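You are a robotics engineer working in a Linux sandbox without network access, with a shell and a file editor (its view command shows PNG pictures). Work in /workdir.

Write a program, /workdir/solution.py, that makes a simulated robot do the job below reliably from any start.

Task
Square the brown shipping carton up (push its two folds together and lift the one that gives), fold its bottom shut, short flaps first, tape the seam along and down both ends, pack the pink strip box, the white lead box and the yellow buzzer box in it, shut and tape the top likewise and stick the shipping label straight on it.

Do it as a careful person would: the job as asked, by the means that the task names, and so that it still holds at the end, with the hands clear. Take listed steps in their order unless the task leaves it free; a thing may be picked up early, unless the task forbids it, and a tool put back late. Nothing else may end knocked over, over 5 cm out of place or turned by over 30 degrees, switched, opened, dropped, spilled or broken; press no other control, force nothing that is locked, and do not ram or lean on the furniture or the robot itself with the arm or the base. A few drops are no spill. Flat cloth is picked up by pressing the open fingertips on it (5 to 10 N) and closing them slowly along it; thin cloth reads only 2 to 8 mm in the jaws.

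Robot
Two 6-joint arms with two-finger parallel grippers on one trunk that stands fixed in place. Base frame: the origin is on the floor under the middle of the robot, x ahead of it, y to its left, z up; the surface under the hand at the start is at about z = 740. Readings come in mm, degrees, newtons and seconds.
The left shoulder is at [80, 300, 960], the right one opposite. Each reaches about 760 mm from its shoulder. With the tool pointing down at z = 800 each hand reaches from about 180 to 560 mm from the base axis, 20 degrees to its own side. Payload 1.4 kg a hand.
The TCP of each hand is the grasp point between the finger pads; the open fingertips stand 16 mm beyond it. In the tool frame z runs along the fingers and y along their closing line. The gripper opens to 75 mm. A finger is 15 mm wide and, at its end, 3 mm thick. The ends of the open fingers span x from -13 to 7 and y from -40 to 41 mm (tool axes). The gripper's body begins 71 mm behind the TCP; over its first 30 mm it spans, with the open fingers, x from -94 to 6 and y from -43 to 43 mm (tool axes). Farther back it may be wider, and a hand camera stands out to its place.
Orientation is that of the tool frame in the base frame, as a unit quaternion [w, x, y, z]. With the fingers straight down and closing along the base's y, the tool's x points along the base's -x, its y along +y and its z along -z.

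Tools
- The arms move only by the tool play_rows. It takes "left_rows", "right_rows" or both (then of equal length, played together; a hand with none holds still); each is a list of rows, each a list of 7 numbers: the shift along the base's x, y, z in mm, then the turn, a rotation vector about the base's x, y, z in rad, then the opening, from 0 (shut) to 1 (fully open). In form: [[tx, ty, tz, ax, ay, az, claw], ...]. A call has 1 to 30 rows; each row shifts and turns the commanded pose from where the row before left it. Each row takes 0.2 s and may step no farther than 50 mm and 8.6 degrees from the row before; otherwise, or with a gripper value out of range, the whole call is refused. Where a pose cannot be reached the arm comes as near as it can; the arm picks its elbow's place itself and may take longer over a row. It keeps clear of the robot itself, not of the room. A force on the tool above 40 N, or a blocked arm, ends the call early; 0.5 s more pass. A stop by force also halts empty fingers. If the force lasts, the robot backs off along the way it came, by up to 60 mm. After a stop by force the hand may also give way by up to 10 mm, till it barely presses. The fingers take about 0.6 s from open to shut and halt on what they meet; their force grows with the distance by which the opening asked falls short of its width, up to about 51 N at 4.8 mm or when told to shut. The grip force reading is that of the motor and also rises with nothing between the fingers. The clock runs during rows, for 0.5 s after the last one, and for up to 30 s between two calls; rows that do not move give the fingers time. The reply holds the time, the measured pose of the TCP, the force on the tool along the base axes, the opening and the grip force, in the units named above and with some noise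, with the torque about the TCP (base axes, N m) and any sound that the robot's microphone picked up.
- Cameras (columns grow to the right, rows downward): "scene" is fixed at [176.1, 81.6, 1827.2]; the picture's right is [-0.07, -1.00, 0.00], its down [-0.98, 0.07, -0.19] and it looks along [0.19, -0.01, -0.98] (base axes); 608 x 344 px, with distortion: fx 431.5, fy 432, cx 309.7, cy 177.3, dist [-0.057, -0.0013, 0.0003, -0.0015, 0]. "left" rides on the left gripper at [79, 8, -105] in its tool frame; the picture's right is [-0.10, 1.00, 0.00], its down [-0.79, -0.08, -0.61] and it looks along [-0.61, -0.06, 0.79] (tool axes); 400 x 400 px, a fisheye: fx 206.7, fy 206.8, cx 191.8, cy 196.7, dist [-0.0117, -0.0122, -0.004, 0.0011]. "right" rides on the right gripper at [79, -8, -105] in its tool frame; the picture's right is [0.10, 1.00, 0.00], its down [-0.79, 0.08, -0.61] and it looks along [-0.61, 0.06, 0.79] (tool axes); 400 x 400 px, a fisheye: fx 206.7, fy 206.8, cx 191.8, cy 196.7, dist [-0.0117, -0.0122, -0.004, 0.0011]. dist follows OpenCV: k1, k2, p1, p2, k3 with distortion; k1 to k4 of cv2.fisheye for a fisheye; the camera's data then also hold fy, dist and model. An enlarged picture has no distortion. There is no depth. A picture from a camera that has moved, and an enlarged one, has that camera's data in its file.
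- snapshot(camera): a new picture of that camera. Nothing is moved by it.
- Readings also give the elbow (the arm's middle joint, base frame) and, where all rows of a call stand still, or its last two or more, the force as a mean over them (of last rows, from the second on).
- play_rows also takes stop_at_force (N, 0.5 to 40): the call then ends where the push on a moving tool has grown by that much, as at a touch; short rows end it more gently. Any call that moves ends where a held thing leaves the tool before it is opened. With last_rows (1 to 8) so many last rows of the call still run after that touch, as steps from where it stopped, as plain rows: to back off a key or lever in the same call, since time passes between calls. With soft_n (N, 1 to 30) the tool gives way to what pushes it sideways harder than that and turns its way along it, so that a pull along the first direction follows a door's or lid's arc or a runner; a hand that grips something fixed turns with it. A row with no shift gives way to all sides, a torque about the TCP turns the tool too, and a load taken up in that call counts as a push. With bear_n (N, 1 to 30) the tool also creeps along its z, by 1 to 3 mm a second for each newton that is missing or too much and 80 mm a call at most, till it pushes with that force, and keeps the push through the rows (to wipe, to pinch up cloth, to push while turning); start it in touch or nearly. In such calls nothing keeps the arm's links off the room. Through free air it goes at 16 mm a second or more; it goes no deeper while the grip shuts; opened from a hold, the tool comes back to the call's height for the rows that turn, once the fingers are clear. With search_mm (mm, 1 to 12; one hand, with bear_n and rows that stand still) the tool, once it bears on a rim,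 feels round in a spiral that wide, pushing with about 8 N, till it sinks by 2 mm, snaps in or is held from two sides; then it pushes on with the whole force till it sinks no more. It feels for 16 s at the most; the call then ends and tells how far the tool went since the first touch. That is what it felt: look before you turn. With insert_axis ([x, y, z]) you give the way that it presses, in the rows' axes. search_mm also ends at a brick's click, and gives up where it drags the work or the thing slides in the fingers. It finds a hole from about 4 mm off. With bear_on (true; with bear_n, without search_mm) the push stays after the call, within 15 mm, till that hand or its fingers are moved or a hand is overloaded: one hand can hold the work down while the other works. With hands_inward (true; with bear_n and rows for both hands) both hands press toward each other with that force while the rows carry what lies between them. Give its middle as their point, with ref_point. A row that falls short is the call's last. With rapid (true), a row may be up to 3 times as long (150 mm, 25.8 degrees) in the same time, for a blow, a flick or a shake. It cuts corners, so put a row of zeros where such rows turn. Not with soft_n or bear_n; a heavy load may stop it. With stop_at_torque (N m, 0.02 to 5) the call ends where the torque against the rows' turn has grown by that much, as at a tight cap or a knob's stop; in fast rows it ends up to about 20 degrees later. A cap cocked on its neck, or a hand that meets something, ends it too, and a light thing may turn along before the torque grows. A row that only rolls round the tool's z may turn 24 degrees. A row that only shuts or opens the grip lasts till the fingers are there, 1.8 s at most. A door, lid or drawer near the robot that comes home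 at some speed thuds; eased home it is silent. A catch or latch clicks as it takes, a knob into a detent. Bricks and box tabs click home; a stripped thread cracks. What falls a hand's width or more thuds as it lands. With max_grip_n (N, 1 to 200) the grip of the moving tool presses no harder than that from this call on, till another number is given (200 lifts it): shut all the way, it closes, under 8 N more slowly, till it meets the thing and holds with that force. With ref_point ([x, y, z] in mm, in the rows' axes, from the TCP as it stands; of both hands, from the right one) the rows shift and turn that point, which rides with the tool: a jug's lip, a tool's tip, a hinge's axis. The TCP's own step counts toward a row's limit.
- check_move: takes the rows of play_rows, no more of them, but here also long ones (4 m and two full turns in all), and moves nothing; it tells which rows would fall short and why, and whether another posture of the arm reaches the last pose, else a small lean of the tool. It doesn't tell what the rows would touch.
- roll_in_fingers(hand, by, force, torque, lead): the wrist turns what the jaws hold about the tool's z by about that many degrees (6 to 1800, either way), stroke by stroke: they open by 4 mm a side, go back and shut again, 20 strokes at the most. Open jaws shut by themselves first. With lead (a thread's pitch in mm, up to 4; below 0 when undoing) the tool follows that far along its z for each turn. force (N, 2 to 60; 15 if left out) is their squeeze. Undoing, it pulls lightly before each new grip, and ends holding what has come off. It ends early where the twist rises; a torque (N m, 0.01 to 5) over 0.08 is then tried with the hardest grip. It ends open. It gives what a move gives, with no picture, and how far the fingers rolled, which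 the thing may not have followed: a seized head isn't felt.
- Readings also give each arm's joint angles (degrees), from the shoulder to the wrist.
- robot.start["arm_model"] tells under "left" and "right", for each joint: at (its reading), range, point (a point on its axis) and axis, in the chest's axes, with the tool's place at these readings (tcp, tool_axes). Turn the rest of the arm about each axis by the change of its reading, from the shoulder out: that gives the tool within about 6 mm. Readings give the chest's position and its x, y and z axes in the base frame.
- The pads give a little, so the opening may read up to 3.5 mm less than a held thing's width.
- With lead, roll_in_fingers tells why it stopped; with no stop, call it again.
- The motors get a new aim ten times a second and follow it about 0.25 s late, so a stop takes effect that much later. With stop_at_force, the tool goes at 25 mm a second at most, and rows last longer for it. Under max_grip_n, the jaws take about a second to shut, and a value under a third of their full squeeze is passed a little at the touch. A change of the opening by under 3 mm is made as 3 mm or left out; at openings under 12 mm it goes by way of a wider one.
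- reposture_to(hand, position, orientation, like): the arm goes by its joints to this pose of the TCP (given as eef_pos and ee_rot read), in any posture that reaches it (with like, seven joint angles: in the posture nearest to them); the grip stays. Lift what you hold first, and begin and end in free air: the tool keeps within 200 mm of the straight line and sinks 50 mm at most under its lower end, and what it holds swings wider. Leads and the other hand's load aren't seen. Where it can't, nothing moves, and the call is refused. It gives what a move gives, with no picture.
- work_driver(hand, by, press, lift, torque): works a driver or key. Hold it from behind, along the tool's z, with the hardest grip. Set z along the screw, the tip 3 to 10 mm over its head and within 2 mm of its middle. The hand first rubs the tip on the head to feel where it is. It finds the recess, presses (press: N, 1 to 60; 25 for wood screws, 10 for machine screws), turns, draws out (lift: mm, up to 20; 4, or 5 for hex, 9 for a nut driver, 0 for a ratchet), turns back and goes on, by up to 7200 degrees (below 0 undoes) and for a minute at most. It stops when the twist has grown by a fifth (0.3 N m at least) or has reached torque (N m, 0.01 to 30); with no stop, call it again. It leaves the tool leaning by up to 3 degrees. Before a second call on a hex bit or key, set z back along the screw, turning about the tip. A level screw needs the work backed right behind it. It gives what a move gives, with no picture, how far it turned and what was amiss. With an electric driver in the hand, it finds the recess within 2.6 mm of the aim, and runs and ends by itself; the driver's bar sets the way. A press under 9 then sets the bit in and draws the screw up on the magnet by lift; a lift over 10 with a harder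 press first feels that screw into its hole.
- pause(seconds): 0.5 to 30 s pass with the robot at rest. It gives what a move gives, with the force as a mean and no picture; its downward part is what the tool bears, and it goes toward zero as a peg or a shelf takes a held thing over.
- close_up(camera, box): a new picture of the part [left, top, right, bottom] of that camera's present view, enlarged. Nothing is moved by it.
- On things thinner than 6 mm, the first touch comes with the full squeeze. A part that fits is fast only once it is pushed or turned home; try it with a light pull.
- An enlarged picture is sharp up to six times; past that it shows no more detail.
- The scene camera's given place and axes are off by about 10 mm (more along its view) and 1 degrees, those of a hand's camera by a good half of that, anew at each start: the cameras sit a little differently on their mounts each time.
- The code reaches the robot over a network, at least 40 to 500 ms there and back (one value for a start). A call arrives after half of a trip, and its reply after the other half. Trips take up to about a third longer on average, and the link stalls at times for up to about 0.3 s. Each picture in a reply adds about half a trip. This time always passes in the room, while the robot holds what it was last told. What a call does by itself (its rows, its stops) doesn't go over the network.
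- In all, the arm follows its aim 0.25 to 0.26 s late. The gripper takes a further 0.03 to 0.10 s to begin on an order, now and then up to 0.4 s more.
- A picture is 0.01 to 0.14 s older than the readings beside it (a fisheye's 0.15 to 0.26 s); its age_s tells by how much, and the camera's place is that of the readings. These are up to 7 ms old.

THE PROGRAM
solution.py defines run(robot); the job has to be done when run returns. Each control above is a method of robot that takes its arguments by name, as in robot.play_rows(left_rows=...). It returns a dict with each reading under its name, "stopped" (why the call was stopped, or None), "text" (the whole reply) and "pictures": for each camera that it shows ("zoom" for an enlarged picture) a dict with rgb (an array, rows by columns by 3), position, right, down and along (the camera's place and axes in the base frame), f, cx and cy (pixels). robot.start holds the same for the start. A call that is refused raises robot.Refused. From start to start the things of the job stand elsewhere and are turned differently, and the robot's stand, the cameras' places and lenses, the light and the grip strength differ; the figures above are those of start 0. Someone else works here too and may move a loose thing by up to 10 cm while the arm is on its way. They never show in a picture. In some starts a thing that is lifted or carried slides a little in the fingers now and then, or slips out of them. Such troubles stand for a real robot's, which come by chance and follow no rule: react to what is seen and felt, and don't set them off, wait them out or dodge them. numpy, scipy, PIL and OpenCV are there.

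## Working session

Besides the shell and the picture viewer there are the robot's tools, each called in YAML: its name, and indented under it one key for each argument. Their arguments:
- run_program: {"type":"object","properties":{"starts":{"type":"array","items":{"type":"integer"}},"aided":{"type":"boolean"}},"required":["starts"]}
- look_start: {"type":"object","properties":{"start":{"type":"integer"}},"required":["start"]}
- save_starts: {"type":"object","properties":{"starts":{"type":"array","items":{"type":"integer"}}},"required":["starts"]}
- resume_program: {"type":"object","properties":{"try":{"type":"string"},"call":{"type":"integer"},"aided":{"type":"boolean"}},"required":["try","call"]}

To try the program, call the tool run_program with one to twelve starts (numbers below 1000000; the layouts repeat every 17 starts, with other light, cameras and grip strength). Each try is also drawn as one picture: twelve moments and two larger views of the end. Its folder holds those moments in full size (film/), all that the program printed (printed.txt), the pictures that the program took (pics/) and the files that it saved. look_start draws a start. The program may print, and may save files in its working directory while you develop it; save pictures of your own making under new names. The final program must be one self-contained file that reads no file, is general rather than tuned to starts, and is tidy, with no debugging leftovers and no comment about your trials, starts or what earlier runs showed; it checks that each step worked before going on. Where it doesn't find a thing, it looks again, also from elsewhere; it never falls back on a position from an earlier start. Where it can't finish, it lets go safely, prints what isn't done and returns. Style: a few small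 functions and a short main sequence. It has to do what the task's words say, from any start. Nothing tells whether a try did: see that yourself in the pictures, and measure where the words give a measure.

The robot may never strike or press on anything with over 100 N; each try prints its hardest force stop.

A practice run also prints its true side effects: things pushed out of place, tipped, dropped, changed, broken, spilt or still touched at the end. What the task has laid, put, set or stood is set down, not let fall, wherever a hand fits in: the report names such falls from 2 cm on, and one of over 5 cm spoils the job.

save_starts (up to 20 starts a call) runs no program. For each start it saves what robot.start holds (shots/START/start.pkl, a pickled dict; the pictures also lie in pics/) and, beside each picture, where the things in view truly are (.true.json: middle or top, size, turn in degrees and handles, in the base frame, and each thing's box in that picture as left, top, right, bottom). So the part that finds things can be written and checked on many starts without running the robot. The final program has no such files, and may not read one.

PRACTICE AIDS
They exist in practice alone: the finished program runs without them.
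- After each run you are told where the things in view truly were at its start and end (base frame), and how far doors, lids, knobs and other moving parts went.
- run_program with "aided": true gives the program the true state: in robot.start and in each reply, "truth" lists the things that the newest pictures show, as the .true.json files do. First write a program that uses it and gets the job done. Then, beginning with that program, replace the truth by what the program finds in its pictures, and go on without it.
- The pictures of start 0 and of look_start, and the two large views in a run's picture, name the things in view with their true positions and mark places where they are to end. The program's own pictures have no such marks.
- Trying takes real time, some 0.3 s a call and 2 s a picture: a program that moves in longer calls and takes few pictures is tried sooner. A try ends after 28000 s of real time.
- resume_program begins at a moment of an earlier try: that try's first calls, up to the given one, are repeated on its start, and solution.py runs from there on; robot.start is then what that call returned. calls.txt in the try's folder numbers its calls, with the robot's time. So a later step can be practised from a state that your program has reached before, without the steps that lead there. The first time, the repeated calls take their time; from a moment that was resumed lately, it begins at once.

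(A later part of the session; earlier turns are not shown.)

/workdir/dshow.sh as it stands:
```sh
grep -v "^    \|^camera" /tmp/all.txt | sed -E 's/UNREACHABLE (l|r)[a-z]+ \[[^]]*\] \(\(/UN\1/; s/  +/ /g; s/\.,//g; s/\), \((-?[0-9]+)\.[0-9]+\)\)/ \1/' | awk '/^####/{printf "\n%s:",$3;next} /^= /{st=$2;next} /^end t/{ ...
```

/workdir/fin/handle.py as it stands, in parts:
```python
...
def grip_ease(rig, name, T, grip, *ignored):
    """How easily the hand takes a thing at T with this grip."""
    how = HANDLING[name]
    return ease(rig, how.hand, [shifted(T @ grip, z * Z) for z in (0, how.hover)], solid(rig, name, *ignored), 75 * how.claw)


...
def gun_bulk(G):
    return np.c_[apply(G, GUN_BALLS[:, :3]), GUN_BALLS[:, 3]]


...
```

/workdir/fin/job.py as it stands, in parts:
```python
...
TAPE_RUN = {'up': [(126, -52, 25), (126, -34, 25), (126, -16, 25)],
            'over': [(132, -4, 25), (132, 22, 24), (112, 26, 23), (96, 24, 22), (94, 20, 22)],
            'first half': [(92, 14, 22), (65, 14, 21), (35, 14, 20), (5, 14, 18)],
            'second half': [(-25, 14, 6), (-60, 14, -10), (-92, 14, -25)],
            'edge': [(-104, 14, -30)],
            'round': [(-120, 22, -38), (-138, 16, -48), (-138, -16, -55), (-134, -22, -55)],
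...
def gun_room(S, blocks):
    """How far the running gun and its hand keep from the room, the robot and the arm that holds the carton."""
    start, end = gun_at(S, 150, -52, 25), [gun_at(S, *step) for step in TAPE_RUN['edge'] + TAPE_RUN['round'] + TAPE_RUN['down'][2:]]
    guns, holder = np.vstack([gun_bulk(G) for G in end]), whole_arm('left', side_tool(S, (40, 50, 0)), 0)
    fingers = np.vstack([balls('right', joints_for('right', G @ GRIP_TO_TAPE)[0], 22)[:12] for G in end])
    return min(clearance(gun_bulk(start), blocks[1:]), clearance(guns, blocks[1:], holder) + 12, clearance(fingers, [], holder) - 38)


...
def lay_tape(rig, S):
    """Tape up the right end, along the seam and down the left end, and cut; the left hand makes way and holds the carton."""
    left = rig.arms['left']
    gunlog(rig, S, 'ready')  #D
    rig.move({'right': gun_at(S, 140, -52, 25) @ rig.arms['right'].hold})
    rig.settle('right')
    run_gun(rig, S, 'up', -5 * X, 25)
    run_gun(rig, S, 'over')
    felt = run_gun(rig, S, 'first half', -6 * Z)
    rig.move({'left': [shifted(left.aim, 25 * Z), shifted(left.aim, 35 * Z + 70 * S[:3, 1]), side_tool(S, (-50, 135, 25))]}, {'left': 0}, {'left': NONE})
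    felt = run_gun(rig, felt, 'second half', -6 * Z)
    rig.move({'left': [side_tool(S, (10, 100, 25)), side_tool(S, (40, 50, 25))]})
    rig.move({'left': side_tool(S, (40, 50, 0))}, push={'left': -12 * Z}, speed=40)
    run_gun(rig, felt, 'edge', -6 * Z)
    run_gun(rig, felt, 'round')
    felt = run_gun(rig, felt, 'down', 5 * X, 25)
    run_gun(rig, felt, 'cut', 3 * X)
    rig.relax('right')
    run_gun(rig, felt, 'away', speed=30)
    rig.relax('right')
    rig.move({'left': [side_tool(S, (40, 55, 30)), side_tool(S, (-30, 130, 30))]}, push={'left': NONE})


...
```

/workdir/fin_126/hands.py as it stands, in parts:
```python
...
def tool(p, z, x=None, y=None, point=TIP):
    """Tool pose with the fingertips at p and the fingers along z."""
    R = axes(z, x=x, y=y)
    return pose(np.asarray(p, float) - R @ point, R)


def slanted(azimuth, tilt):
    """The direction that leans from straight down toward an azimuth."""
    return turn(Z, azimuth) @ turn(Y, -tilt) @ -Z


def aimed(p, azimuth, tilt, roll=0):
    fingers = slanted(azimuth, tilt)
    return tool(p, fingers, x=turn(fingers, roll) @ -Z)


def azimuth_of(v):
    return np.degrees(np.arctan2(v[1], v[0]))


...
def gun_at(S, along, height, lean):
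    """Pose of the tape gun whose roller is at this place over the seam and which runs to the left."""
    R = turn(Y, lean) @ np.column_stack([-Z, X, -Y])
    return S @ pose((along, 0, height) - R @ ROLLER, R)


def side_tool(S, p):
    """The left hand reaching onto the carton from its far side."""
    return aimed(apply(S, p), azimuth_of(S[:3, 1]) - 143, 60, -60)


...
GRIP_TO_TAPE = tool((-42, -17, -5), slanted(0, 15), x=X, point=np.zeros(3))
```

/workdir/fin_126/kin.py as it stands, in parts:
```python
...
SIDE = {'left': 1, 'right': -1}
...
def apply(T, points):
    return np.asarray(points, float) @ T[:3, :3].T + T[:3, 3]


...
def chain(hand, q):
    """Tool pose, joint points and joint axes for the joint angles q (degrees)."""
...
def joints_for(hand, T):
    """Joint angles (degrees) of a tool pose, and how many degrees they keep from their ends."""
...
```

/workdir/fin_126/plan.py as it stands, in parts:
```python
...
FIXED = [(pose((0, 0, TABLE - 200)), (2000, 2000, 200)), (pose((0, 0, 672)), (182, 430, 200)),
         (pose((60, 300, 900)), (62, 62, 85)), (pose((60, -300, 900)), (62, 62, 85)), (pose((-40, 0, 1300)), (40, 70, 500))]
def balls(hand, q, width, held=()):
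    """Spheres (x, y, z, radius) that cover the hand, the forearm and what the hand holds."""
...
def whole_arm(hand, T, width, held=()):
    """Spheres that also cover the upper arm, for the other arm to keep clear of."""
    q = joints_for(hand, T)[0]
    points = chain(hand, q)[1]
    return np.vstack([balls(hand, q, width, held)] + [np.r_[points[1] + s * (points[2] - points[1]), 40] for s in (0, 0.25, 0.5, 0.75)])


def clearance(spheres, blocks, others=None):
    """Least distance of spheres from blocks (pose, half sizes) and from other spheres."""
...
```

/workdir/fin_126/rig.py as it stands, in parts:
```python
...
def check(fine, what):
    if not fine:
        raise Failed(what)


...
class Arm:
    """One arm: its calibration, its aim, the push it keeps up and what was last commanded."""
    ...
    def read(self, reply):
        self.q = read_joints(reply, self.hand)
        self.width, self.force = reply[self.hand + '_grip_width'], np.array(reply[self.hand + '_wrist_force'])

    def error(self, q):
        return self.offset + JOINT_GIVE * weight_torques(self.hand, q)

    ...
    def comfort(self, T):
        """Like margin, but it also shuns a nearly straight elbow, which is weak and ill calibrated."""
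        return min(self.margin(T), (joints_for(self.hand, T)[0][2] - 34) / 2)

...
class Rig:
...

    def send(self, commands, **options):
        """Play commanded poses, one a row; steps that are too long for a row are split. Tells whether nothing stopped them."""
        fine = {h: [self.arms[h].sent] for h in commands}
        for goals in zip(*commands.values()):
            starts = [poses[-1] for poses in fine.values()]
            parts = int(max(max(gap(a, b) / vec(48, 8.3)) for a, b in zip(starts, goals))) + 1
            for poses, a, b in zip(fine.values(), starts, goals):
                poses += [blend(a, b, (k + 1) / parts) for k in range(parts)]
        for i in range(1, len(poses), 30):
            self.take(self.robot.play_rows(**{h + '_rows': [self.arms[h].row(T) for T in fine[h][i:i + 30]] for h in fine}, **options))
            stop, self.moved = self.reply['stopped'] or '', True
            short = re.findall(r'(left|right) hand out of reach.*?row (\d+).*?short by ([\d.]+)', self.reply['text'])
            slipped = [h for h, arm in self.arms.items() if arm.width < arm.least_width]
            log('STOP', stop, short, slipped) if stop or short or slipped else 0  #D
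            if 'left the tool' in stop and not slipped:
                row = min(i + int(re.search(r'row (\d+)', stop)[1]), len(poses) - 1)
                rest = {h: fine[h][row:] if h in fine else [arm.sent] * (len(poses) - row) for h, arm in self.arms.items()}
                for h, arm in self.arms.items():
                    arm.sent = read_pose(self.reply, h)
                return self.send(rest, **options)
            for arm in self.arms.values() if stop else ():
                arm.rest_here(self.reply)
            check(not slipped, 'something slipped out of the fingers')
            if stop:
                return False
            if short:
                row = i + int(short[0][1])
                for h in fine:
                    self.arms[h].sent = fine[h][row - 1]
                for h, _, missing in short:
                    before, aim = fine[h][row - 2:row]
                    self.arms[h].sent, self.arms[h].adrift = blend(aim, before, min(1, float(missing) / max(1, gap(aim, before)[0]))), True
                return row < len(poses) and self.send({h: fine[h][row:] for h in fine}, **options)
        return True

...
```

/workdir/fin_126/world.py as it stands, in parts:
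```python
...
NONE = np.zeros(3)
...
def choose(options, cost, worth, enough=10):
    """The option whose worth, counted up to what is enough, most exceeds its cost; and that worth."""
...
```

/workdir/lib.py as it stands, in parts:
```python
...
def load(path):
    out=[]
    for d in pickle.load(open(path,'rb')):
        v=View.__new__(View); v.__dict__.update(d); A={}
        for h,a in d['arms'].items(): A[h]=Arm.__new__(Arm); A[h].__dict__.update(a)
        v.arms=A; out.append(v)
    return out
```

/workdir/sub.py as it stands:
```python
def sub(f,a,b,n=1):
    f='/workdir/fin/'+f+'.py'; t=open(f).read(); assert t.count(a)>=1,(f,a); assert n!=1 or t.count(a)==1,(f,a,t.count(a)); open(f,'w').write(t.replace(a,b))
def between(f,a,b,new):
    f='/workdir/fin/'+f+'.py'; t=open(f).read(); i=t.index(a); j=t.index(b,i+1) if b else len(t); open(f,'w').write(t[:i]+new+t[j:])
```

```bash
cd /workdir && cat > /tmp/a14.py <<'E'
import os,re,glob
os.environ['MODS']='kin cam plan rig mask cal see things carton hands track world handle fold job'
exec(open('/workdir/L.py').read())
np.set_printoptions(precision=0,suppress=True,linewidth=220)
def log(*a): pass
def seg(p,a,b):
    s=np.clip((p-a)@(b-a)/((b-a)@(b-a)),0,1); return np.linalg.norm(p-a-s*(b-a))
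cases=[]
for d in sorted(glob.glob('/workdir/runs/12[46]_*')):
    for f in sorted(glob.glob(d+'/looks/*_gun_held.pkl'))[::3]:
        s=pickle.load(open(f,'rb')); ck=pickle.load(open(d+'/ck01.pkl','rb'))
        a=Arm.__new__(Arm); a.__dict__.update(ck['arms']['left']); cases.append((d[-2:],s['S'],[ck['rig']['blocks'][k] for k in('wall','leaflet','label')],a))
print(len(cases))
def ev(p,az,tilt,roll):
    out=[]
    for n,S,blocks,arm in cases:
        T=aimed(apply(S,p),azimuth_of(S[:3,1])+az,tilt,roll); q=joints_for('left',T)[0]; P=chain('left',q)[1]
        end=[gun_at(S,*st) for st in TAPE_RUN['edge']+TAPE_RUN['round']+TAPE_RUN['down'][2:]]
        g=min(min(seg((G@GRIP_TO_TAPE)[:3,3],P[2],P[3]),seg((G@GRIP_TO_TAPE)[:3,3],P[1],P[2])) for G in end)
        guns=clearance(np.vstack([gun_bulk(G) for G in end]),[],whole_arm('left',T,0))
        B=balls('left',q,0)
        out.append((g,guns,arm.comfort(T),clearance(B,blocks),B[2:,2].min()-S[2,3]))
    return np.percentile(out,[0,10,50],axis=0).T
for p,az,tilt,roll in [((40,50,0),-143,60,-60),((40,50,0),-143,45,-60),((40,50,0),-143,30,-60),((40,50,0),-120,45,-60),((40,50,0),-120,30,-60),((40,50,0),-165,45,-60),((40,50,0),-165,60,-60),((40,50,0),-143,70,-60),((40,50,0),-120,60,-60),((0,55,0),-143,60,-60),((0,55,0),-143,45,-60),((80,55,0),-143,60,-60),((40,65,0),-143,60,-60),((40,50,0),-143,60,-30),((40,50,0),-143,60,-90),((40,50,0),-143,60,0),((40,50,0),-143,45,0)]:
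    print(p,az,tilt,roll,*ev(p,az,tilt,roll))
E
python3 /tmp/a14.py
```

```text
44
(40, 50, 0) -143 60 -60 [105. 110. 124.] [-6.  8. 17.] [-5. 11. 15.] [ 65.  90. 173.] [11. 11. 11.]
(40, 50, 0) -143 45 -60 [ 81.  89. 103.] [-16.   0.  10.] [-31.  -3.   4.] [ 83. 101. 182.] [ 7. 18. 18.]
(40, 50, 0) -143 30 -60 [59. 67. 78.] [-25. -14.  -8.] [-63. -24. -16.] [106. 117. 197.] [-2. 13. 17.]
(40, 50, 0) -120 45 -60 [ 98. 102. 111.] [-9. -9. -9.] [ 7. 20. 22.] [ 95. 125. 201.] [18. 18. 18.]
(40, 50, 0) -120 30 -60 [75. 82. 91.] [-25. -17. -17.] [-29.   4.   8.] [104. 126. 201.] [11. 23. 23.]
(40, 50, 0) -165 45 -60 [74. 82. 89.] [-15.   0.   8.] [-91. -59. -47.] [107. 117. 200.] [-12.  -1.   2.]
(40, 50, 0) -165 60 -60 [ 84.  95. 102.] [-8.  8. 20.] [-82. -59. -45.] [ 85.  99. 185.] [-10.  -3.   0.]
(40, 50, 0) -143 70 -60 [115. 119. 129.] [-2. 12. 20.] [ 9. 18. 21.] [ 53.  81. 164.] [-4. -4. -4.]
(40, 50, 0) -120 60 -60 [106. 108. 115.] [-4. -4. -4.] [21. 29. 31.] [ 83. 119. 192.] [11. 11. 11.]
(0, 55, 0) -143 60 -60 [124. 129. 139.] [ 5. 14. 22.] [12. 20. 23.] [ 75. 111. 194.] [11. 11. 11.]
(0, 55, 0) -143 45 -60 [109. 115. 124.] [-4.  4. 14.] [-10.  12.  15.] [ 93. 123. 206.] [18. 18. 18.]
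(80, 55, 0) -143 60 -60 [ 85.  94. 106.] [-12.   4.  18.] [-32. -10.   3.] [ 52.  65. 145.] [ 3. 11. 11.]
(40, 65, 0) -143 60 -60 [108. 113. 125.] [-4. 12. 22.] [-10.   9.  14.] [ 53.  81. 164.] [10. 11. 11.]
(40, 50, 0) -143 60 -30 [107. 113. 124.] [-5.  5. 13.] [ 1. 14. 18.] [ 89. 123. 199.] [-4. -4. -4.]
(40, 50, 0) -143 60 -90 [108. 112. 124.] [-5. 11. 21.] [-3. 12. 16.] [ 41.  72. 155.] [9. 9. 9.]
(40, 50, 0) -143 60 0 [107. 111. 120.] [-5.  2. 13.] [ 8. 18. 22.] [ 53. 105. 188.] [-11. -11. -11.]
(40, 50, 0) -143 45 0 [ 87.  93. 101.] [-20.  -9.   1.] [-14.   9.  12.] [ 74. 125. 201.] [18. 23. 23.]
```

```bash
cd /workdir && python3 - <<'E'
t=open('/tmp/a14.py').read()
t=t.replace("TAPE_RUN['edge']+","TAPE_RUN['second half'][2:]+TAPE_RUN['edge']+")
i=t.index('for p,az,tilt,roll in [')
t=t[:i]+'''for p in [(40,50,0),(40,50,25),(10,100,25),(0,55,0),(0,55,25),(-15,100,25),(-20,55,0),(-20,55,25),(10,55,0),(0,62,0),(-50,135,25)]:
    print(p,*ev(p,-143,60,-60))
'''
open('/tmp/a14.py','w').write(t)
E
python3 /tmp/a14.py; grep -n "40, 50" fin_117/*.py fin/*.py | cut -c1-140
```

```text
44
(40, 50, 0) [105. 110. 124.] [-6.  8. 17.] [-5. 11. 15.] [ 65.  90. 173.] [11. 11. 11.]
(40, 50, 25) [106. 113. 127.] [-5.  8. 17.] [-10.   9.  14.] [ 78. 102. 187.] [35. 36. 36.]
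(10, 100, 25) [129. 133. 145.] [ 9. 25. 33.] [-5.  9. 14.] [ 49.  91. 175.] [36. 36. 36.]
(0, 55, 0) [124. 129. 139.] [ 5. 14. 22.] [12. 20. 23.] [ 75. 111. 194.] [11. 11. 11.]
(0, 55, 25) [127. 133. 143.] [ 8. 14. 24.] [ 9. 18. 21.] [ 88. 124. 205.] [36. 36. 36.]
(-15, 100, 25) [140. 145. 158.] [15. 26. 36.] [ 7. 15. 19.] [ 58. 106. 182.] [36. 36. 36.]
(-20, 55, 0) [130. 135. 144.] [11. 17. 27.] [17. 23. 26.] [ 82. 123. 203.] [11. 11. 11.]
(-20, 55, 25) [135. 139. 149.] [14. 18. 26.] [15. 22. 25.] [ 95. 136. 215.] [36. 36. 36.]
(10, 55, 0) [120. 126. 136.] [ 2. 12. 21.] [ 9. 18. 21.] [ 72. 105. 188.] [11. 11. 11.]
(0, 62, 0) [126. 132. 142.] [ 6. 15. 24.] [11. 19. 22.] [ 70. 107. 190.] [11. 11. 11.]
(-50, 135, 25) [158. 162. 175.] [27. 40. 48.] [11. 15. 19.] [ 43. 106. 180.] [36. 36. 36.]
fin_117/hands.py:4:SHORT_FOLD = [(150, 40, 52, 26, 15), (105, 40, 52, 26, 15), (85, 40, 50, 26, 15), (70, 38, 44, 28, 15), (60, 22, 24, 32, 
fin_117/job.py:499:    return min(clearance(np.vstack(start), blocks[1:]), clearance(np.vstack(end), blocks[1:], whole_arm('left', side_tool
fin_117/job.py:536:    rig.move({'left': [side_tool(S, (10, 100, 25)), side_tool(S, (40, 50, 25))]})
fin_117/job.py:537:    rig.move({'left': side_tool(S, (40, 50, 0))}, push={'left': -12 * Z}, speed=40)
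fin_117/plan.py:5:         (pose((60, 300, 900)), (62, 62, 85)), (pose((60, -300, 900)), (62, 62, 85)), (pose((-70, 0, 1300)), (40, 40, 500)
fin/hands.py:4:SHORT_FOLD = [(150, 40, 52, 26, 15), (105, 40, 52, 26, 15), (85, 40, 50, 26, 15), (70, 38, 44, 28, 15), (60, 22, 24, 32, 8), 
fin/job.py:19:            'left': [end_tool(S, 'left', (80, 0, 3), 34), side_tool(S, (10, 100, 25)), side_tool(S, (40, 50, 25))]}
fin/job.py:25:    guns, holder = np.vstack([gun_bulk(G) for G in end]), whole_arm('left', side_tool(S, (40, 50, 0)), 0)
fin/job.py:64:    rig.move({'left': [side_tool(S, (10, 100, 25)), side_tool(S, (40, 50, 25))]})
fin/job.py:65:    rig.move({'left': side_tool(S, (40, 50, 0))}, push={'left': -12 * Z}, speed=40)
```

```bash
cd /workdir && python3 - <<'E'
from sub import *
sub('job',"side_tool(S, (10, 100, 25)), side_tool(S, (40, 50, 25))]","side_tool(S, (-15, 100, 25)), side_tool(S, (0, 55, 25))]",0)
sub('job',"side_tool(S, (40, 50, 0))","side_tool(S, (0, 55, 0))",0)
sub('job',"side_tool(S, (40, 55, 30))","side_tool(S, (0, 60, 30))")
sub('job',"clearance(fingers, [], holder) - 38)","clearance(fingers, [], holder) - 45)")
sub('rig','''    def send(self, commands, **options):
        """Play commanded poses, one a row; steps that are too long for a row are split. Tells whether nothing stopped them."""
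''','''    def send(self, commands, restarts=300, **options):
        """Play commanded poses, one a row; steps that are too long for a row are split. Tells whether nothing stopped them."""
        check(restarts, 'an arm cannot get any farther')
''')
sub('rig','return self.send(rest, **options)','return self.send(rest, restarts - 1, **options)')
sub('rig','self.send({h: fine[h][row:] for h in fine}, **options)','self.send({h: fine[h][row:] for h in fine}, restarts - 1, **options)')
E
sed -n 132,242p runs/126_start66/log.txt | grep -v -E "score|^left_|^right_|^$" | cut -c1-150; sed -n 24,74p runs/126_start66/log.txt | grep -v -E "score|^left_|^right_|^$" | cut -c1-150
```

```text
    near 47 12 [-21.4  39.   40.8]
    near 47 12 [-21.4  39.   40.8]
   #27 t589 slr [411.6 -57.4 918. ] yaw 2.5 tip 0 w=88 n=65 f=67 l=89 r=89 fit 0.30 | off [-0.3  0.6] 0.5 n+11 tip 0
   #28 t602 slr [417.2 -72.7 918. ] yaw 2.4 tip 0 w=88 n=46 f=45 l=89 r=89 fit 0.39 | off [-0.2  0.9] 0.0  tip 0
== 4 tape_seam call 387 t602
site (0, 0, 0) worth 10
shy 0
   #29 t617 slr [417.3 -71.4 918. ] yaw 1.6 tip 0 w=88 n=46 f=45 l=89 r=89 fit 0.35 | off [-0.1  2.2] -0.8  tip 0
   slid t629 l at [366.6  42.6 905.8] err [ 3.3 -6.6  5.2] 2.1deg F [0.6 0.9 1.5] w 55.9
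   slid t629 r at [ 409.4 -201.4  899.6] err [-3.6  7.9 -0.9] 2.4deg F [ 4.1 -2.4  1.7] w 56.2
   #30 t634 slr [392.2 -80.  918. ] yaw 45.0 tip 0 w=88 n=46 f=45 l=89 r=89 fit 0.32 | off [-0.4  1.3] 0.0  tip 0
gun stand (-20, 0, 30) -44 -> 10
   #31 t646 gun [ 349. -434.] -2 err [-0.7  1.6] -1.2 ['s', 'r']
STOP  [('right', '5', '7.0')] []
STOP  [('right', '1', '5.0')] []
STOP  [('right', '1', '5.0')] []
STOP  [('right', '1', '5.0')] []
STOP  [('right', '1', '16.0')] []
STOP  [('right', '1', '27.0')] []
STOP  [('right', '1', '36.0')] []
STOP  [('right', '1', '34.0')] []
STOP  [('right', '1', '34.0')] []
STOP  [('right', '1', '35.0')] []
    arrived [-3.   1.  31.9]
   grip t659 r at [ 287.4 -447.4  794.9] err [-3.   1.  31.9] 0.9deg F [-0.7 -0.1  2.1] w 55.9
gun stand (-20, 0, 30) -47 -> 10
ANCHOR right False [ 0.3 -0.8 -0.7  0.7 -0.6  0.7] time: 664.4
   #32 t668 gun [ 350. -433.] -1 err [0.4 2.5] -0.5 ['s', 'r']
STOP  [('right', '2', '10.0')] []
STOP  [('right', '1', '19.0')] []
STOP  [('right', '1', '19.0')] []
STOP  [('right', '1', '19.0')] []
STOP  [('right', '1', '18.0')] []
    arrived [-1.7  1.9 16.9]
   grip t678 r at [ 290.  -446.4  779.9] err [-1.7  1.9 16.9] 0.5deg F [-0.8 -1.5  2.4] w 55.9
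gun stand (-20, 0, 30) -45 -> 10
ANCHOR right False [ 0.2 -0.6 -0.2 -0.2  0.7  0.6] time: 683.4
   #33 t688 gun [ 350. -433.] -2 err [-0.   1.8] -0.7 ['s', 'r']
STOP  [('right', '2', '5.0')] []
STOP  [('right', '1', '15.0')] []
STOP  [('right', '1', '12.0')] []
STOP  [('right', '1', '13.0')] []
STOP  [('right', '1', '13.0')] []
    arrived [-3.5  0.7 11.5]
   grip t698 r at [ 287.8 -448.   774.5] err [-3.5  0.7 11.5] 0.5deg F [-0.5  0.1  2.1] w 55.9
gun stand (-20, 0, 30) -46 -> 10
ANCHOR right False [-0.2 -0.2 -1.   0.7  0.7  0.2] time: 703.3
   #34 t706 gun [ 350. -433.] -2 err [0.5 1.9] -1.4 ['s', 'r']
STOP  [('right', '4', '4.0')] []
STOP  [('right', '1', '14.0')] []
STOP  [('right', '1', '12.0')] []
STOP  [('right', '1', '12.0')] []
STOP  [('right', '1', '12.0')] []
STOP  [('right', '1', '23.0')] []
STOP  [('right', '1', '33.0')] []
STOP  [('right', '1', '43.0')] []
STOP  [('right', '1', '40.0')] []
STOP  [('right', '1', '40.0')] []
STOP  [('right', '1', '40.0')] []
    arrived [-3.7  2.6 39.8]
   grip t721 r at [ 287.9 -445.3  802.8] err [-3.7  2.6 39.8] 1.0deg F [-0.2  0.3  1.5] w 55.9
gun stand (-20, 0, 30) -48 -> 10
ANCHOR right False [ 0.1 -0.6 -0.7  0.6 -0.3  0.3] time: 726.1
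   #35 t729 gun [ 350. -432.] -1 err [-0.1  2.7] -0.4 ['s', 'r']
STOP  [('right', '2', '4.0')] []
STOP  [('right', '1', '11.0')] []
    arrived [ 0.9 -1.  -0.6]
   grip t743 r at [ 292.1 -449.1  762.4] err [ 0.9 -1.  -0.6] 0.3deg F [ 2.  -1.7  0.9] w 21.8
ANCHOR right False [-0.3  0.1 -1.3 -0.4  3.6 -0.1] time: 748.9
   #36 t760 gun [ 331. -433.] 27 err [0.9 1.7] -1.5 ['s', 'r']
   #37 t772 gun [ 330. -434.] 27 err [0.5 0.3] -1.2 ['s', 'r']
    arrived [-0.3  0.8 -1. ]
   grip t782 r at [ 299.2 -466.5  762.9] err [-1.2  1.9 -1.1] 0.6deg F [ 1.6 -1.7 -0.1] w 21.8
   #38 t793 sl [394.1 -80.3 918. ] yaw 44.8 tip 0 w=88 n=44 f=44 l=89 r=89 fit 0.35 | off [1.6 1. ] -0.2  tip 0
   #4 t196 pink [358. 251.] 145 err [-0.4 -2.3] -0.6 ['s', 'l']
    arrived [-0.9 -0.2 -1.5]
   grip t208 l at [352.6 253.2 774. ] err [-3.3  0.6 -1. ] 0.7deg F [ 1.6 -0.5  0.5] w 51.1
   #5 t222 pink [361. 476.] -0 err [-0.4 -0.3] -0.5 ['s', 'l']
site (-60, 0, 0) worth -2
   #6 t236 slr [264.7 -29.6 747. ] yaw -30.2 tip 0 w=2 n=0 f=0 l=0 r=0 fit 0.27 | off [-0.1  0.6] 0.3  tip 0
STOP  [('right', '1', '5.0')] []
STOP  [('right', '1', '13.0')] []
   drawn t252 l at [326.4  70.8 767.7] err [4.2 2.3 1. ] 1.7deg F [-0.3  1.2  5.8] w 0.0
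   drawn t252 r at [ 373.2 -127.3  769.9] err [-5.9 -9.6  3.1] 2.7deg F [-0.6 -0.3  7.5] w 0.0
   #7 t257 sl [288.3 -30.8 747.6] yaw -6.5 tip 0 w=3 n=0 f=0 l=0 r=0 fit 0.32 | off [-1.2 -0.9] -0.2  tip 0
STOP  [('right', '6', '8.0')] []
   #8 t267 sl [287.5 -31.6 747.7] yaw -6.5 tip 0 w=3 n=0 f=0 l=0 r=0 fit 0.34 | off [-2.  -1.8] -0.3  tip 0
STOP  [('left', '1', '7.0')] []
STOP  [('left', '1', '4.0')] []
STOP  [('left', '1', '4.0')] []
   drawn t280 l at [334.3  63.5 768.2] err [7.1 1.1 1.4] 2.2deg F [-1.   1.3  4.8] w 0.0
   drawn t280 r at [ 340.5 -138.   769.8] err [-5.3 -6.2  3. ] 2.4deg F [0.1 0.8 8.6] w 0.0
   #9 t283 s [293.7 -33.3 739.2] yaw -5.4 tip 0 w=-4 n=0 f=0 l=0 r=0 fit 0.28 | off [-0.6 -1.6] 0.3 w-6 tip 0
ANCHOR left False [ 0.2  0.9 -0.4  0.2 -0.7 -0.5] time: 286.2
ANCHOR right True [ 1.  -0.9  0.6 -2.3 -1.2  1.1] time: 287.3
STOP  [('left', '1', '10.0')] []
   #10 t291 s [294.  -32.5 741.8] yaw -5.7 tip 0 w=-2 n=0 f=0 l=0 r=0 fit 0.38 | off [-0.2 -0.7] -0.1  tip 0
   drawn t303 l at [328.1  63.  768.2] err [0.  0.5 1.4] 0.1deg F [ 3.  -1.5  7. ] w 0.0
   drawn t303 r at [ 344.4 -131.3  769.3] err [-0.4  0.6  2.6] 0.8deg F [-3.7  0.8  6.3] w 0.0
   #11 t306 s [289.5 -31.7 740.9] yaw 4.3 tip 0 w=-2 n=0 f=0 l=0 r=0 fit 0.33 | off [-0.4 -1. ] -0.0 w-4 tip 0
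ANCHOR left False [ 0.1 -0.7 -0.7  0.8 -0.9 -0.1] time: 311.4
ANCHOR right False [ 0.2 -1.2  0.5 -0.6  0.5  0.2] time: 314.8
```

```bash
cd /workdir && python3 - <<'E'
from sub import *
between('handle','    grips = {tilt: tool((-58','def shift_gun','''    grips = {tilt: tool((-58, -17, -6), slanted(0, tilt), x=-X, point=NONE) for tilt in range(-5, 51, 5)}
    tilt, value = choose(grips, lambda tilt: 0.1 * abs(tilt - 25), lambda tilt: min(grip_ease(rig, 'gun', G, grips[tilt], 'carton') for G in places))
    log('turning grip', tilt, '%.0f' % value)  #D
    return grips[tilt]


''')
E
cat dall.sh; cat dry.py | head -60; bash dall.sh 2>&1 | tail -40
```

```text
cd /workdir; (python3 dry.py 0 1 2 3 4 5 6 7 8 > /tmp/a.txt &  python3 dry.py 9 10 11 12 13 14 15 16 > /tmp/b.txt; wait); cat /tmp/a.txt /tmp/b.txt | sed 's/np.float64//; s/array//' | grep -v "^    " | cut -c1-110 > /tmp/all.txt
bash dshow.sh
import os,sys
os.environ['MODS']='kin cam plan rig mask cal see things carton hands track world handle fold job'
os.environ['OMP_NUM_THREADS']='1'
exec(open('/workdir/L.py').read())
import traceback
np.set_printoptions(precision=0,suppress=True,linewidth=200)
LAY=pickle.load(open('layouts.pkl','rb'))
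OUT=[]
def log(*a): OUT.append(' '.join(str(x) for x in a))
def status(*a,**k): pass
def noted(*a): pass
def gunlog(*a): pass
def boxlog(*a): pass
def labellog(*a): pass
class Fake:
    Refused=KeyError
    def __init__(s):
        s.T={h:chain(h,vec(*PARK)*(SIDE[h],1,1,1,SIDE[h],SIDE[h]))[0] for h in SIDE}; s.w=dict.fromkeys(SIDE,75.); s.t=0; s.n=0; s.start=s.rep(); s.rig=None
    def rep(s):
        r={'stopped':None,'text':'','time':s.t}
        for h,T in s.T.items():
            q=joints_for(h,T)[0]; e=SIDE[h]; x,y,z,w=Rotation.from_matrix(T[:3,:3]).as_quat()
            r.update({h+'_eef_pos':T[:3,3],h+'_ee_rot':[w,x,y,z],h+'_grip_width':s.w[h],h+'_wrist_force':[0,0,0],h+'_joint angles':[-e*q[0],q[1],0,q[2],q[3],90+e*q[4],-e*q[5]]})
        return r
    def play_rows(s,left_rows=None,right_rows=None,**o):
        s.n+=1
        for h,rows in (('left',left_rows),('right',right_rows)):
            for r in rows or []:
                s.T[h]=pose(s.T[h][:3,3]+r[:3],cv2.Rodrigues(np.array(r[3:6]))[0]@s.T[h][:3,:3]); s.w[h]=75*r[6]
            if rows and s.w[h]==0:
                f=sys._getframe(); st=[]
                while f: st.append(f); f=f.f_back
                names=[f.f_code.co_name for f in st]
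                if h=='right' and ('tape_seam' in names or 'shift_gun' in names): s.w[h]=20
                elif h=='left' and ('pack' in names or 'clear_site' in names): s.w[h]=53
                else: s.w[h]=3
        s.t+=0.7+0.2*len(left_rows or right_rows); return s.rep()
    def pause(s,seconds): s.t+=seconds; return s.rep()
Rig.settle=lambda *a,**k:None
def arrived(*a): return True
def span(rig): rig.robot.sp=getattr(rig.robot,'sp',400)-20; return rig.robot.sp
Arm.effort=lambda s,q,p: np.zeros(6)
Arm.strain=lambda s: np.zeros(6)
def locate(rig,name): return remember(rig,name,rig.things[name])
def glance(*a): return []
def track(views,guess,loose): return guess,1
def tracked(*a): pass
def bare_lengths(*a): return [0]
def label_on(*a): return np.eye(4)
def covered(v,w,*a): return 0 if 'white' in w else 1
Rig.look=lambda *a:None
def keep(*a,**k): pass
DEV={'n':0}
def one(n):
    OUT.clear(); rig=Rig(Fake()); l=LAY[n]; tb=l['table']
    rig.edge=(tb[:3,3]-tb[:3,1]*tb[1,3])[0]; rig.wall=(tb[:3,3]+tb[:3,0]*(400-tb[0,3]))[1]
    rig.blocks={'wall':(pose((0,rig.wall+500,1000)),(2000,500,1000)),'leaflet':(l['foot']@pose((100,0,130)),vec(100,235,180))}
    for k in FINDERS: remember(rig,k,l[k])
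    log('#### layout',n,'edge %.0f wall %.0f'%(rig.edge,rig.wall),'foot',l['foot'][:2,3])
    note_carton(rig,flat_carton(rig.things.pop('flat'))); del rig.blocks['flat']

0: [tape_s] site (0, 0, 0) worth 10; [tape_s] shy 0; [tape_s] turning grip 25 10; [tape_s] turning grip 25 10; [turn_o] shy 0; [tape_s] site (-20, -60, -8) worth 8; [tape_s] shy 0; [tape_s] turning grip 25 10; [put_gu] turning grip 25 10; [stick_] shy 1;
1: [tape_s] site (0, 0, 0) worth 10; [tape_s] shy 0; [tape_s] turning grip 25 10; [tape_s] turning grip 25 10; [turn_o] shy 0; [tape_s] site (20, 60, 12) worth 10; [tape_s] shy 0; [tape_s] turning grip 25 10; [put_gu] turning grip 25 10; [stick_] shy 0;
2: [erect] parking yellow (180, -20, -50, 0) 1; [tape_s] site (30, 0, 4) worth 10; [tape_s] shy 0; [tape_s] turning grip 50 10; [tape_s] turning grip 25 10; [turn_o] shy 0; [tape_s] site (50, 40, 12) worth 10; [tape_s] shy 0; [tape_s] turning grip 25 10; [put_gu] turning grip 50 10; [stick_] shy 0;
3: [tape_s] site (40, 0, 4) worth 10; [tape_s] shy 0; [tape_s] turning grip 25 10; [tape_s] turning grip 25 10; [turn_o] shy 0; [tape_s] site (30, 0, 0) worth 9; [tape_s] shy 0; [tape_s] turning grip 25 10; [put_gu] turning grip 25 10; [stick_] shy 0;
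4: [tape_s] site (0, 0, 0) worth 10; [tape_s] shy 0; [tape_s] turning grip 25 10; [tape_s] turning grip 25 10; [turn_o] shy 0; [tape_s] site (10, 20, 4) worth 10; [tape_s] shy 0; [tape_s] turning grip 25 10; [put_gu] turning grip 25 10; [stick_] shy 0;
5: [tape_s] site (0, 0, 0) worth 10; [tape_s] shy 0; [tape_s] turning grip 30 10; [tape_s] turning grip 30 10; [turn_o] shy 0; [tape_s] site (0, 0, 0) worth 10; [tape_s] shy 0; [tape_s] turning grip 30 10; [put_gu] turning grip 30 10; [stick_] shy 0;
6: [tape_s] site (0, 0, 0) worth 10; [tape_s] shy 0; [tape_s] turning grip 25 10; [tape_s] turning grip 25 10; [turn_o] shy 0; [tape_s] site (10, 20, 4) worth 10; [tape_s] shy 0; [tape_s] turning grip 25 10; [put_gu] turning grip 25 10; [stick_] shy 0;
7: [erect] parking yellow (0, 0, -50, 12) 1; [tape_s] site (0, 0, 0) worth 10; [tape_s] shy 0; [tape_s] turning grip 25 10; [tape_s] turning grip 25 10; [turn_o] shy 0; [tape_s] site (20, 0, 12) worth 10; [tape_s] shy 0; [tape_s] turning grip 25 10; [put_gu] turning grip 25 10; [stick_] shy 0;
8: [erect] parking yellow (180, 0, -30, 12) 6; [tape_s] site (0, 0, 0) worth 10; [tape_s] shy 0; [tape_s] turning grip 25 10; [tape_s] turning grip 25 10; [turn_o] shy 0; [tape_s] site (0, 0, 0) worth 10; [tape_s] shy 0; [tape_s] turning grip 25 10; [put_gu] turning grip 25 10; [stick_] shy 0;
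9: [tape_s] site (-30, -60, -8) worth 7; [tape_s] shy 0; [tape_s] turning grip 25 10; [turn_o] shy 0; [tape_s] site (-30, 0, -4) worth -3; [tape_s] shy 1; [tape_s] turning grip 25 10; [stick_] shy 0.5;
10: [tape_s] site (0, 0, 0) worth 10; [tape_s] shy 0; [tape_s] turning grip 25 10; [tape_s] turning grip 25 10; [turn_o] shy 0; [tape_s] site (0, 0, 0) worth 10; [tape_s] shy 0; [tape_s] turning grip 25 10; [put_gu] turning grip 25 10; [stick_] shy 0;
11: [tape_s] site (0, 0, 0) worth 10; [tape_s] shy 0; [tape_s] turning grip 25 10; [tape_s] turning grip 25 10; [turn_o] shy 0; [tape_s] site (10, 20, 4) worth 10; [tape_s] shy 0; [tape_s] turning grip 25 10; [put_gu] turning grip 25 10; [stick_] shy 0;
12: [tape_s] site (0, 0, 0) worth 10; [tape_s] shy 0; [tape_s] turning grip 25 10; [tape_s] turning grip 25 10; [turn_o] shy 0; [tape_s] site (10, 20, 4) worth 10; [tape_s] shy 0; [tape_s] turning grip 25 10; [put_gu] turning grip 25 10; [stick_] shy 0;
13: [tape_s] site (0, 0, 0) worth 10; [tape_s] shy 0; [tape_s] turning grip 25 10; [tape_s] turning grip 25 10; [turn_o] shy 0; [tape_s] site (0, -20, 0) worth 10; [tape_s] shy 0; [tape_s] turning grip 25 10; [put_gu] turning grip 25 10; [stick_] label grip (0, 46) 4.752894452272699; [stick_] shy 0;
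14: [tape_s] site (0, 0, 0) worth 10; [tape_s] shy 0; [tape_s] turning grip 25 10; [tape_s] turning grip 25 10; [turn_o] shy 0; [tape_s] site (10, 0, 4) worth 10; [tape_s] shy 0; [tape_s] turning grip 25 10; [put_gu] turning grip 25 10; [stick_] shy 0;
15: [erect] site (-70, -20, 0) worth 0; [tape_s] site (0, 0, 0) worth 10; [tape_s] shy 0; [tape_s] turning grip 25 9; [tape_s] turning grip 25 10; [turn_o] shy 0; [tape_s] site (10, 20, 4) worth 6; [tape_s] shy 0; [tape_s] turning grip 25 10; [put_gu] turning grip 25 9; [stick_] shy 0;
16: [tape_s] site (0, 0, 0) worth 10; [tape_s] shy 0; [tape_s] turning grip 25 10; [tape_s] turning grip 25 10; [turn_o] shy 0; [tape_s] site (-10, -20, -4) worth 10; [tape_s] shy 0; [tape_s] turning grip 25 10; [put_gu] turning grip 25 10; [stick_] shy 0;
```

```bash
cd /workdir && cat > /tmp/a15.py <<'E'
import os,re,glob
os.environ['MODS']='kin cam plan rig'
exec(open('/workdir/L.py').read())
np.set_printoptions(precision=0,suppress=True,linewidth=220)
for d in sorted(glob.glob('/workdir/runs/12[46]_*')):
    L=open(d+'/trace.txt').read().split('\n'); ck=pickle.load(open(d+'/ck01.pkl','rb')) if os.path.exists(d+'/ck01.pkl') else None
    for a,b in zip(L,L[1:]):
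        if b and b.split()[3].startswith('send<') and not a.split()[3].startswith('send<') and 'run_gun' not in a and 'left the tool' not in a:
            for m in re.finditer(r'\| (l|r) q \[([^\]]*)\] trail \[([^\]]*)\]',a):
                h={'l':'left','r':'right'}[m[1]]; q=np.array(m[2].split(),float); T,P,_=chain(h,q); B=balls(h,q,40); A=Arm.__new__(Arm); A.__dict__.update(ck['arms'][h])
                B2=balls(h,q+A.error(q),40)
                print(d[-11:],a.split()[0],a.split()[3][:34],h[0],q,'cam',apply(T,(79,8*SIDE[h],-105)),'wrist',P[4],'fixed',[round(clearance(B,[b])) for b in FIXED[1:]],'corr',[round(clearance(B2,[b])) for b in FIXED[1:2]])
E
python3 /tmp/a15.py | cut -c1-200
```

```text
124_start39 554 move<lift<tape_seam r [-50.  72.  20.  82.  15. 101.] cam [ 515. -628.  995.] wrist [ 401. -701. 1020.] fixed [153, 715, 152, 456] corr [151]
124_start39 1359 move<lift<tape_seam r [60. 31. 20. 84. -6. -2.] cam [ 234.  -35. 1206.] wrist [ 239.   13. 1335.] fixed [275, 284, 175, 127] corr [274]
124_start39 1409 move<travel<tape_seam r [60. 32. 15. 88. -6. -2.] cam [ 227.  -47. 1216.] wrist [ 234.    1. 1345.] fixed [273, 293, 174, 127] corr [272]
124_start39 1613 move<travel<put r [-55.  82.  19.  54.  31. 116.] cam [ 510. -725.  970.] wrist [ 381. -765.  943.] fixed [125, 736, 156, 471] corr [123]
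124_start39 1620 move<put<tape_seam r [-57.  88.  18.  52.  32. 115.] cam [ 497. -733.  910.] wrist [ 367. -771.  885.] fixed [107, 741, 159, 475] corr [106]
124_start39 1622 move<release<put r [-57.  89.  18.  49.  32. 117.] cam [ 497. -740.  910.] wrist [ 366. -775.  883.] fixed [106, 742, 159, 475] corr [105]
124_start39 1721 move<travel<bring_camera r [-60.  83.   2.  52.  40.  81.] cam [ 441. -691. 1024.] wrist [ 349. -792. 1020.] fixed [127, 745, 158, 475] corr [126]
124_start39 1831 move<let_go<attempt r [   4.   58.   30.   86.   34. -103.] cam [ 606. -329.  979.] wrist [ 555. -269. 1092.] fixed [217, 525, 175, 333] corr [215]
124_start39 1841 move<travel<go_to_posture r [   3.   69.   15.   85.   36. -106.] cam [ 642. -324.  956.] wrist [ 577. -269. 1065.] fixed [192, 525, 176, 350] corr [190]
124_start49 147 move<firm<draw_flat l [-43.  44.  93.  36.   3.  -1.] cam [290.  95. 864.] wrist [368.  10. 939.] fixed [86, 162, 289, 187] corr [87]
124_start49 147 move<firm<draw_flat r [ 32.  27. 124.  26.   0.   3.] cam [ 226. -200.  869.] wrist [ 328. -136.  936.] fixed [22, 363, 88, 198] corr [24]
124_start49 168 move<draw_flat<square_up l [-42.  38. 101.  34.   4.  -1.] cam [278. 117. 874.] wrist [356.  33. 950.] fixed [74, 166, 300, 183] corr [74]
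124_start49 168 move<draw_flat<square_up r [ 32.  30. 116.  30.  -0.   3.] cam [ 255. -182.  875.] wrist [ 355. -119.  946.] fixed [51, 361, 122, 202] corr [53]
124_start49 507 move<pick<shift_gun r [-38.   9. 145.   6.  14. -29.] cam [ 170. -448.  851.] wrist [ 256. -451.  958.] fixed [-4, 581, 76, 247] corr [1]
124_start49 523 move<pick<shift_gun r [-37.  10. 145.   5.  14. -29.] cam [ 168. -446.  847.] wrist [ 256. -450.  953.] fixed [-6, 583, 74, 252] corr [-1]
126_start64 766 move<travel<go_to_posture l [-10.  23.  68.  60. -13. -65.] cam [ 402.  117. 1133.] wrist [ 459.  227. 1192.] fixed [291, 186, 454, 236] corr [291]
126_start64 1255 move<travel<go_to_posture l [-10.  24.  67.  61. -14. -66.] cam [ 406.  114. 1136.] wrist [ 461.  226. 1192.] fixed [289, 185, 454, 238] corr [289]
126_start64 1260 move<travel<go_to_posture l [-43. -33. 111.  87.  10. -40.] cam [  53.  225. 1124.] wrist [ 150.  217. 1221.] fixed [161, 64, 411, 142] corr [159]
126_start64 1689 move<travel<go_to_posture l [-73.  30. 113.  28.  72. -26.] cam [175.  69. 878.] wrist [163. -42. 958.] fixed [-16, 155, 160, 84] corr [-8]
126_start64 1720 move<travel<go_to_posture l [-64.  50.  62.  74.  39. -18.] cam [222.   2. 966.] wrist [ 263. -118. 1020.] fixed [75, 163, 148, 120] corr [72]
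126_start66 147 move<firm<draw_flat l [-43.  43.  94.  36.   3.  -1.] cam [288.  99. 864.] wrist [366.  13. 939.] fixed [84, 162, 291, 186] corr [86]
126_start66 147 move<firm<draw_flat r [ 32.  28. 123.  27.  -0.   3.] cam [ 227. -199.  870.] wrist [ 330. -134.  935.] fixed [23, 363, 90, 199] corr [26]
126_start66 419 move<pick<shift_gun r [-37.   8. 144.   9.  14. -29.] cam [ 169. -447.  858.] wrist [ 258. -451.  963.] fixed [-5, 579, 75, 245] corr [0]
126_start66 435 move<pick<shift_gun r [-37.  11. 146.   4.  14. -30.] cam [ 169. -447.  841.] wrist [ 257. -449.  947.] fixed [-5, 586, 75, 257] corr [0]
126_start66 451 move<pick<shift_gun r [-37.  12. 146.   2.  13. -29.] cam [ 167. -446.  837.] wrist [ 256. -450.  942.] fixed [-6, 589, 73, 262] corr [0]
126_start66 464 move<pick<shift_gun r [-37.   6. 144.  11.  14. -29.] cam [ 168. -444.  866.] wrist [ 257. -449.  971.] fixed [-8, 575, 72, 237] corr [-3]
126_start66 469 move<pick<shift_gun r [-37.   6. 144.  11.  14. -29.] cam [ 169. -445.  865.] wrist [ 258. -449.  971.] fixed [-7, 575, 73, 237] corr [-2]
126_start66 487 move<pick<shift_gun r [-37.  12. 146.   2.  14. -29.] cam [ 166. -444.  836.] wrist [ 255. -449.  941.] fixed [-8, 589, 71, 262] corr [-2]
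```

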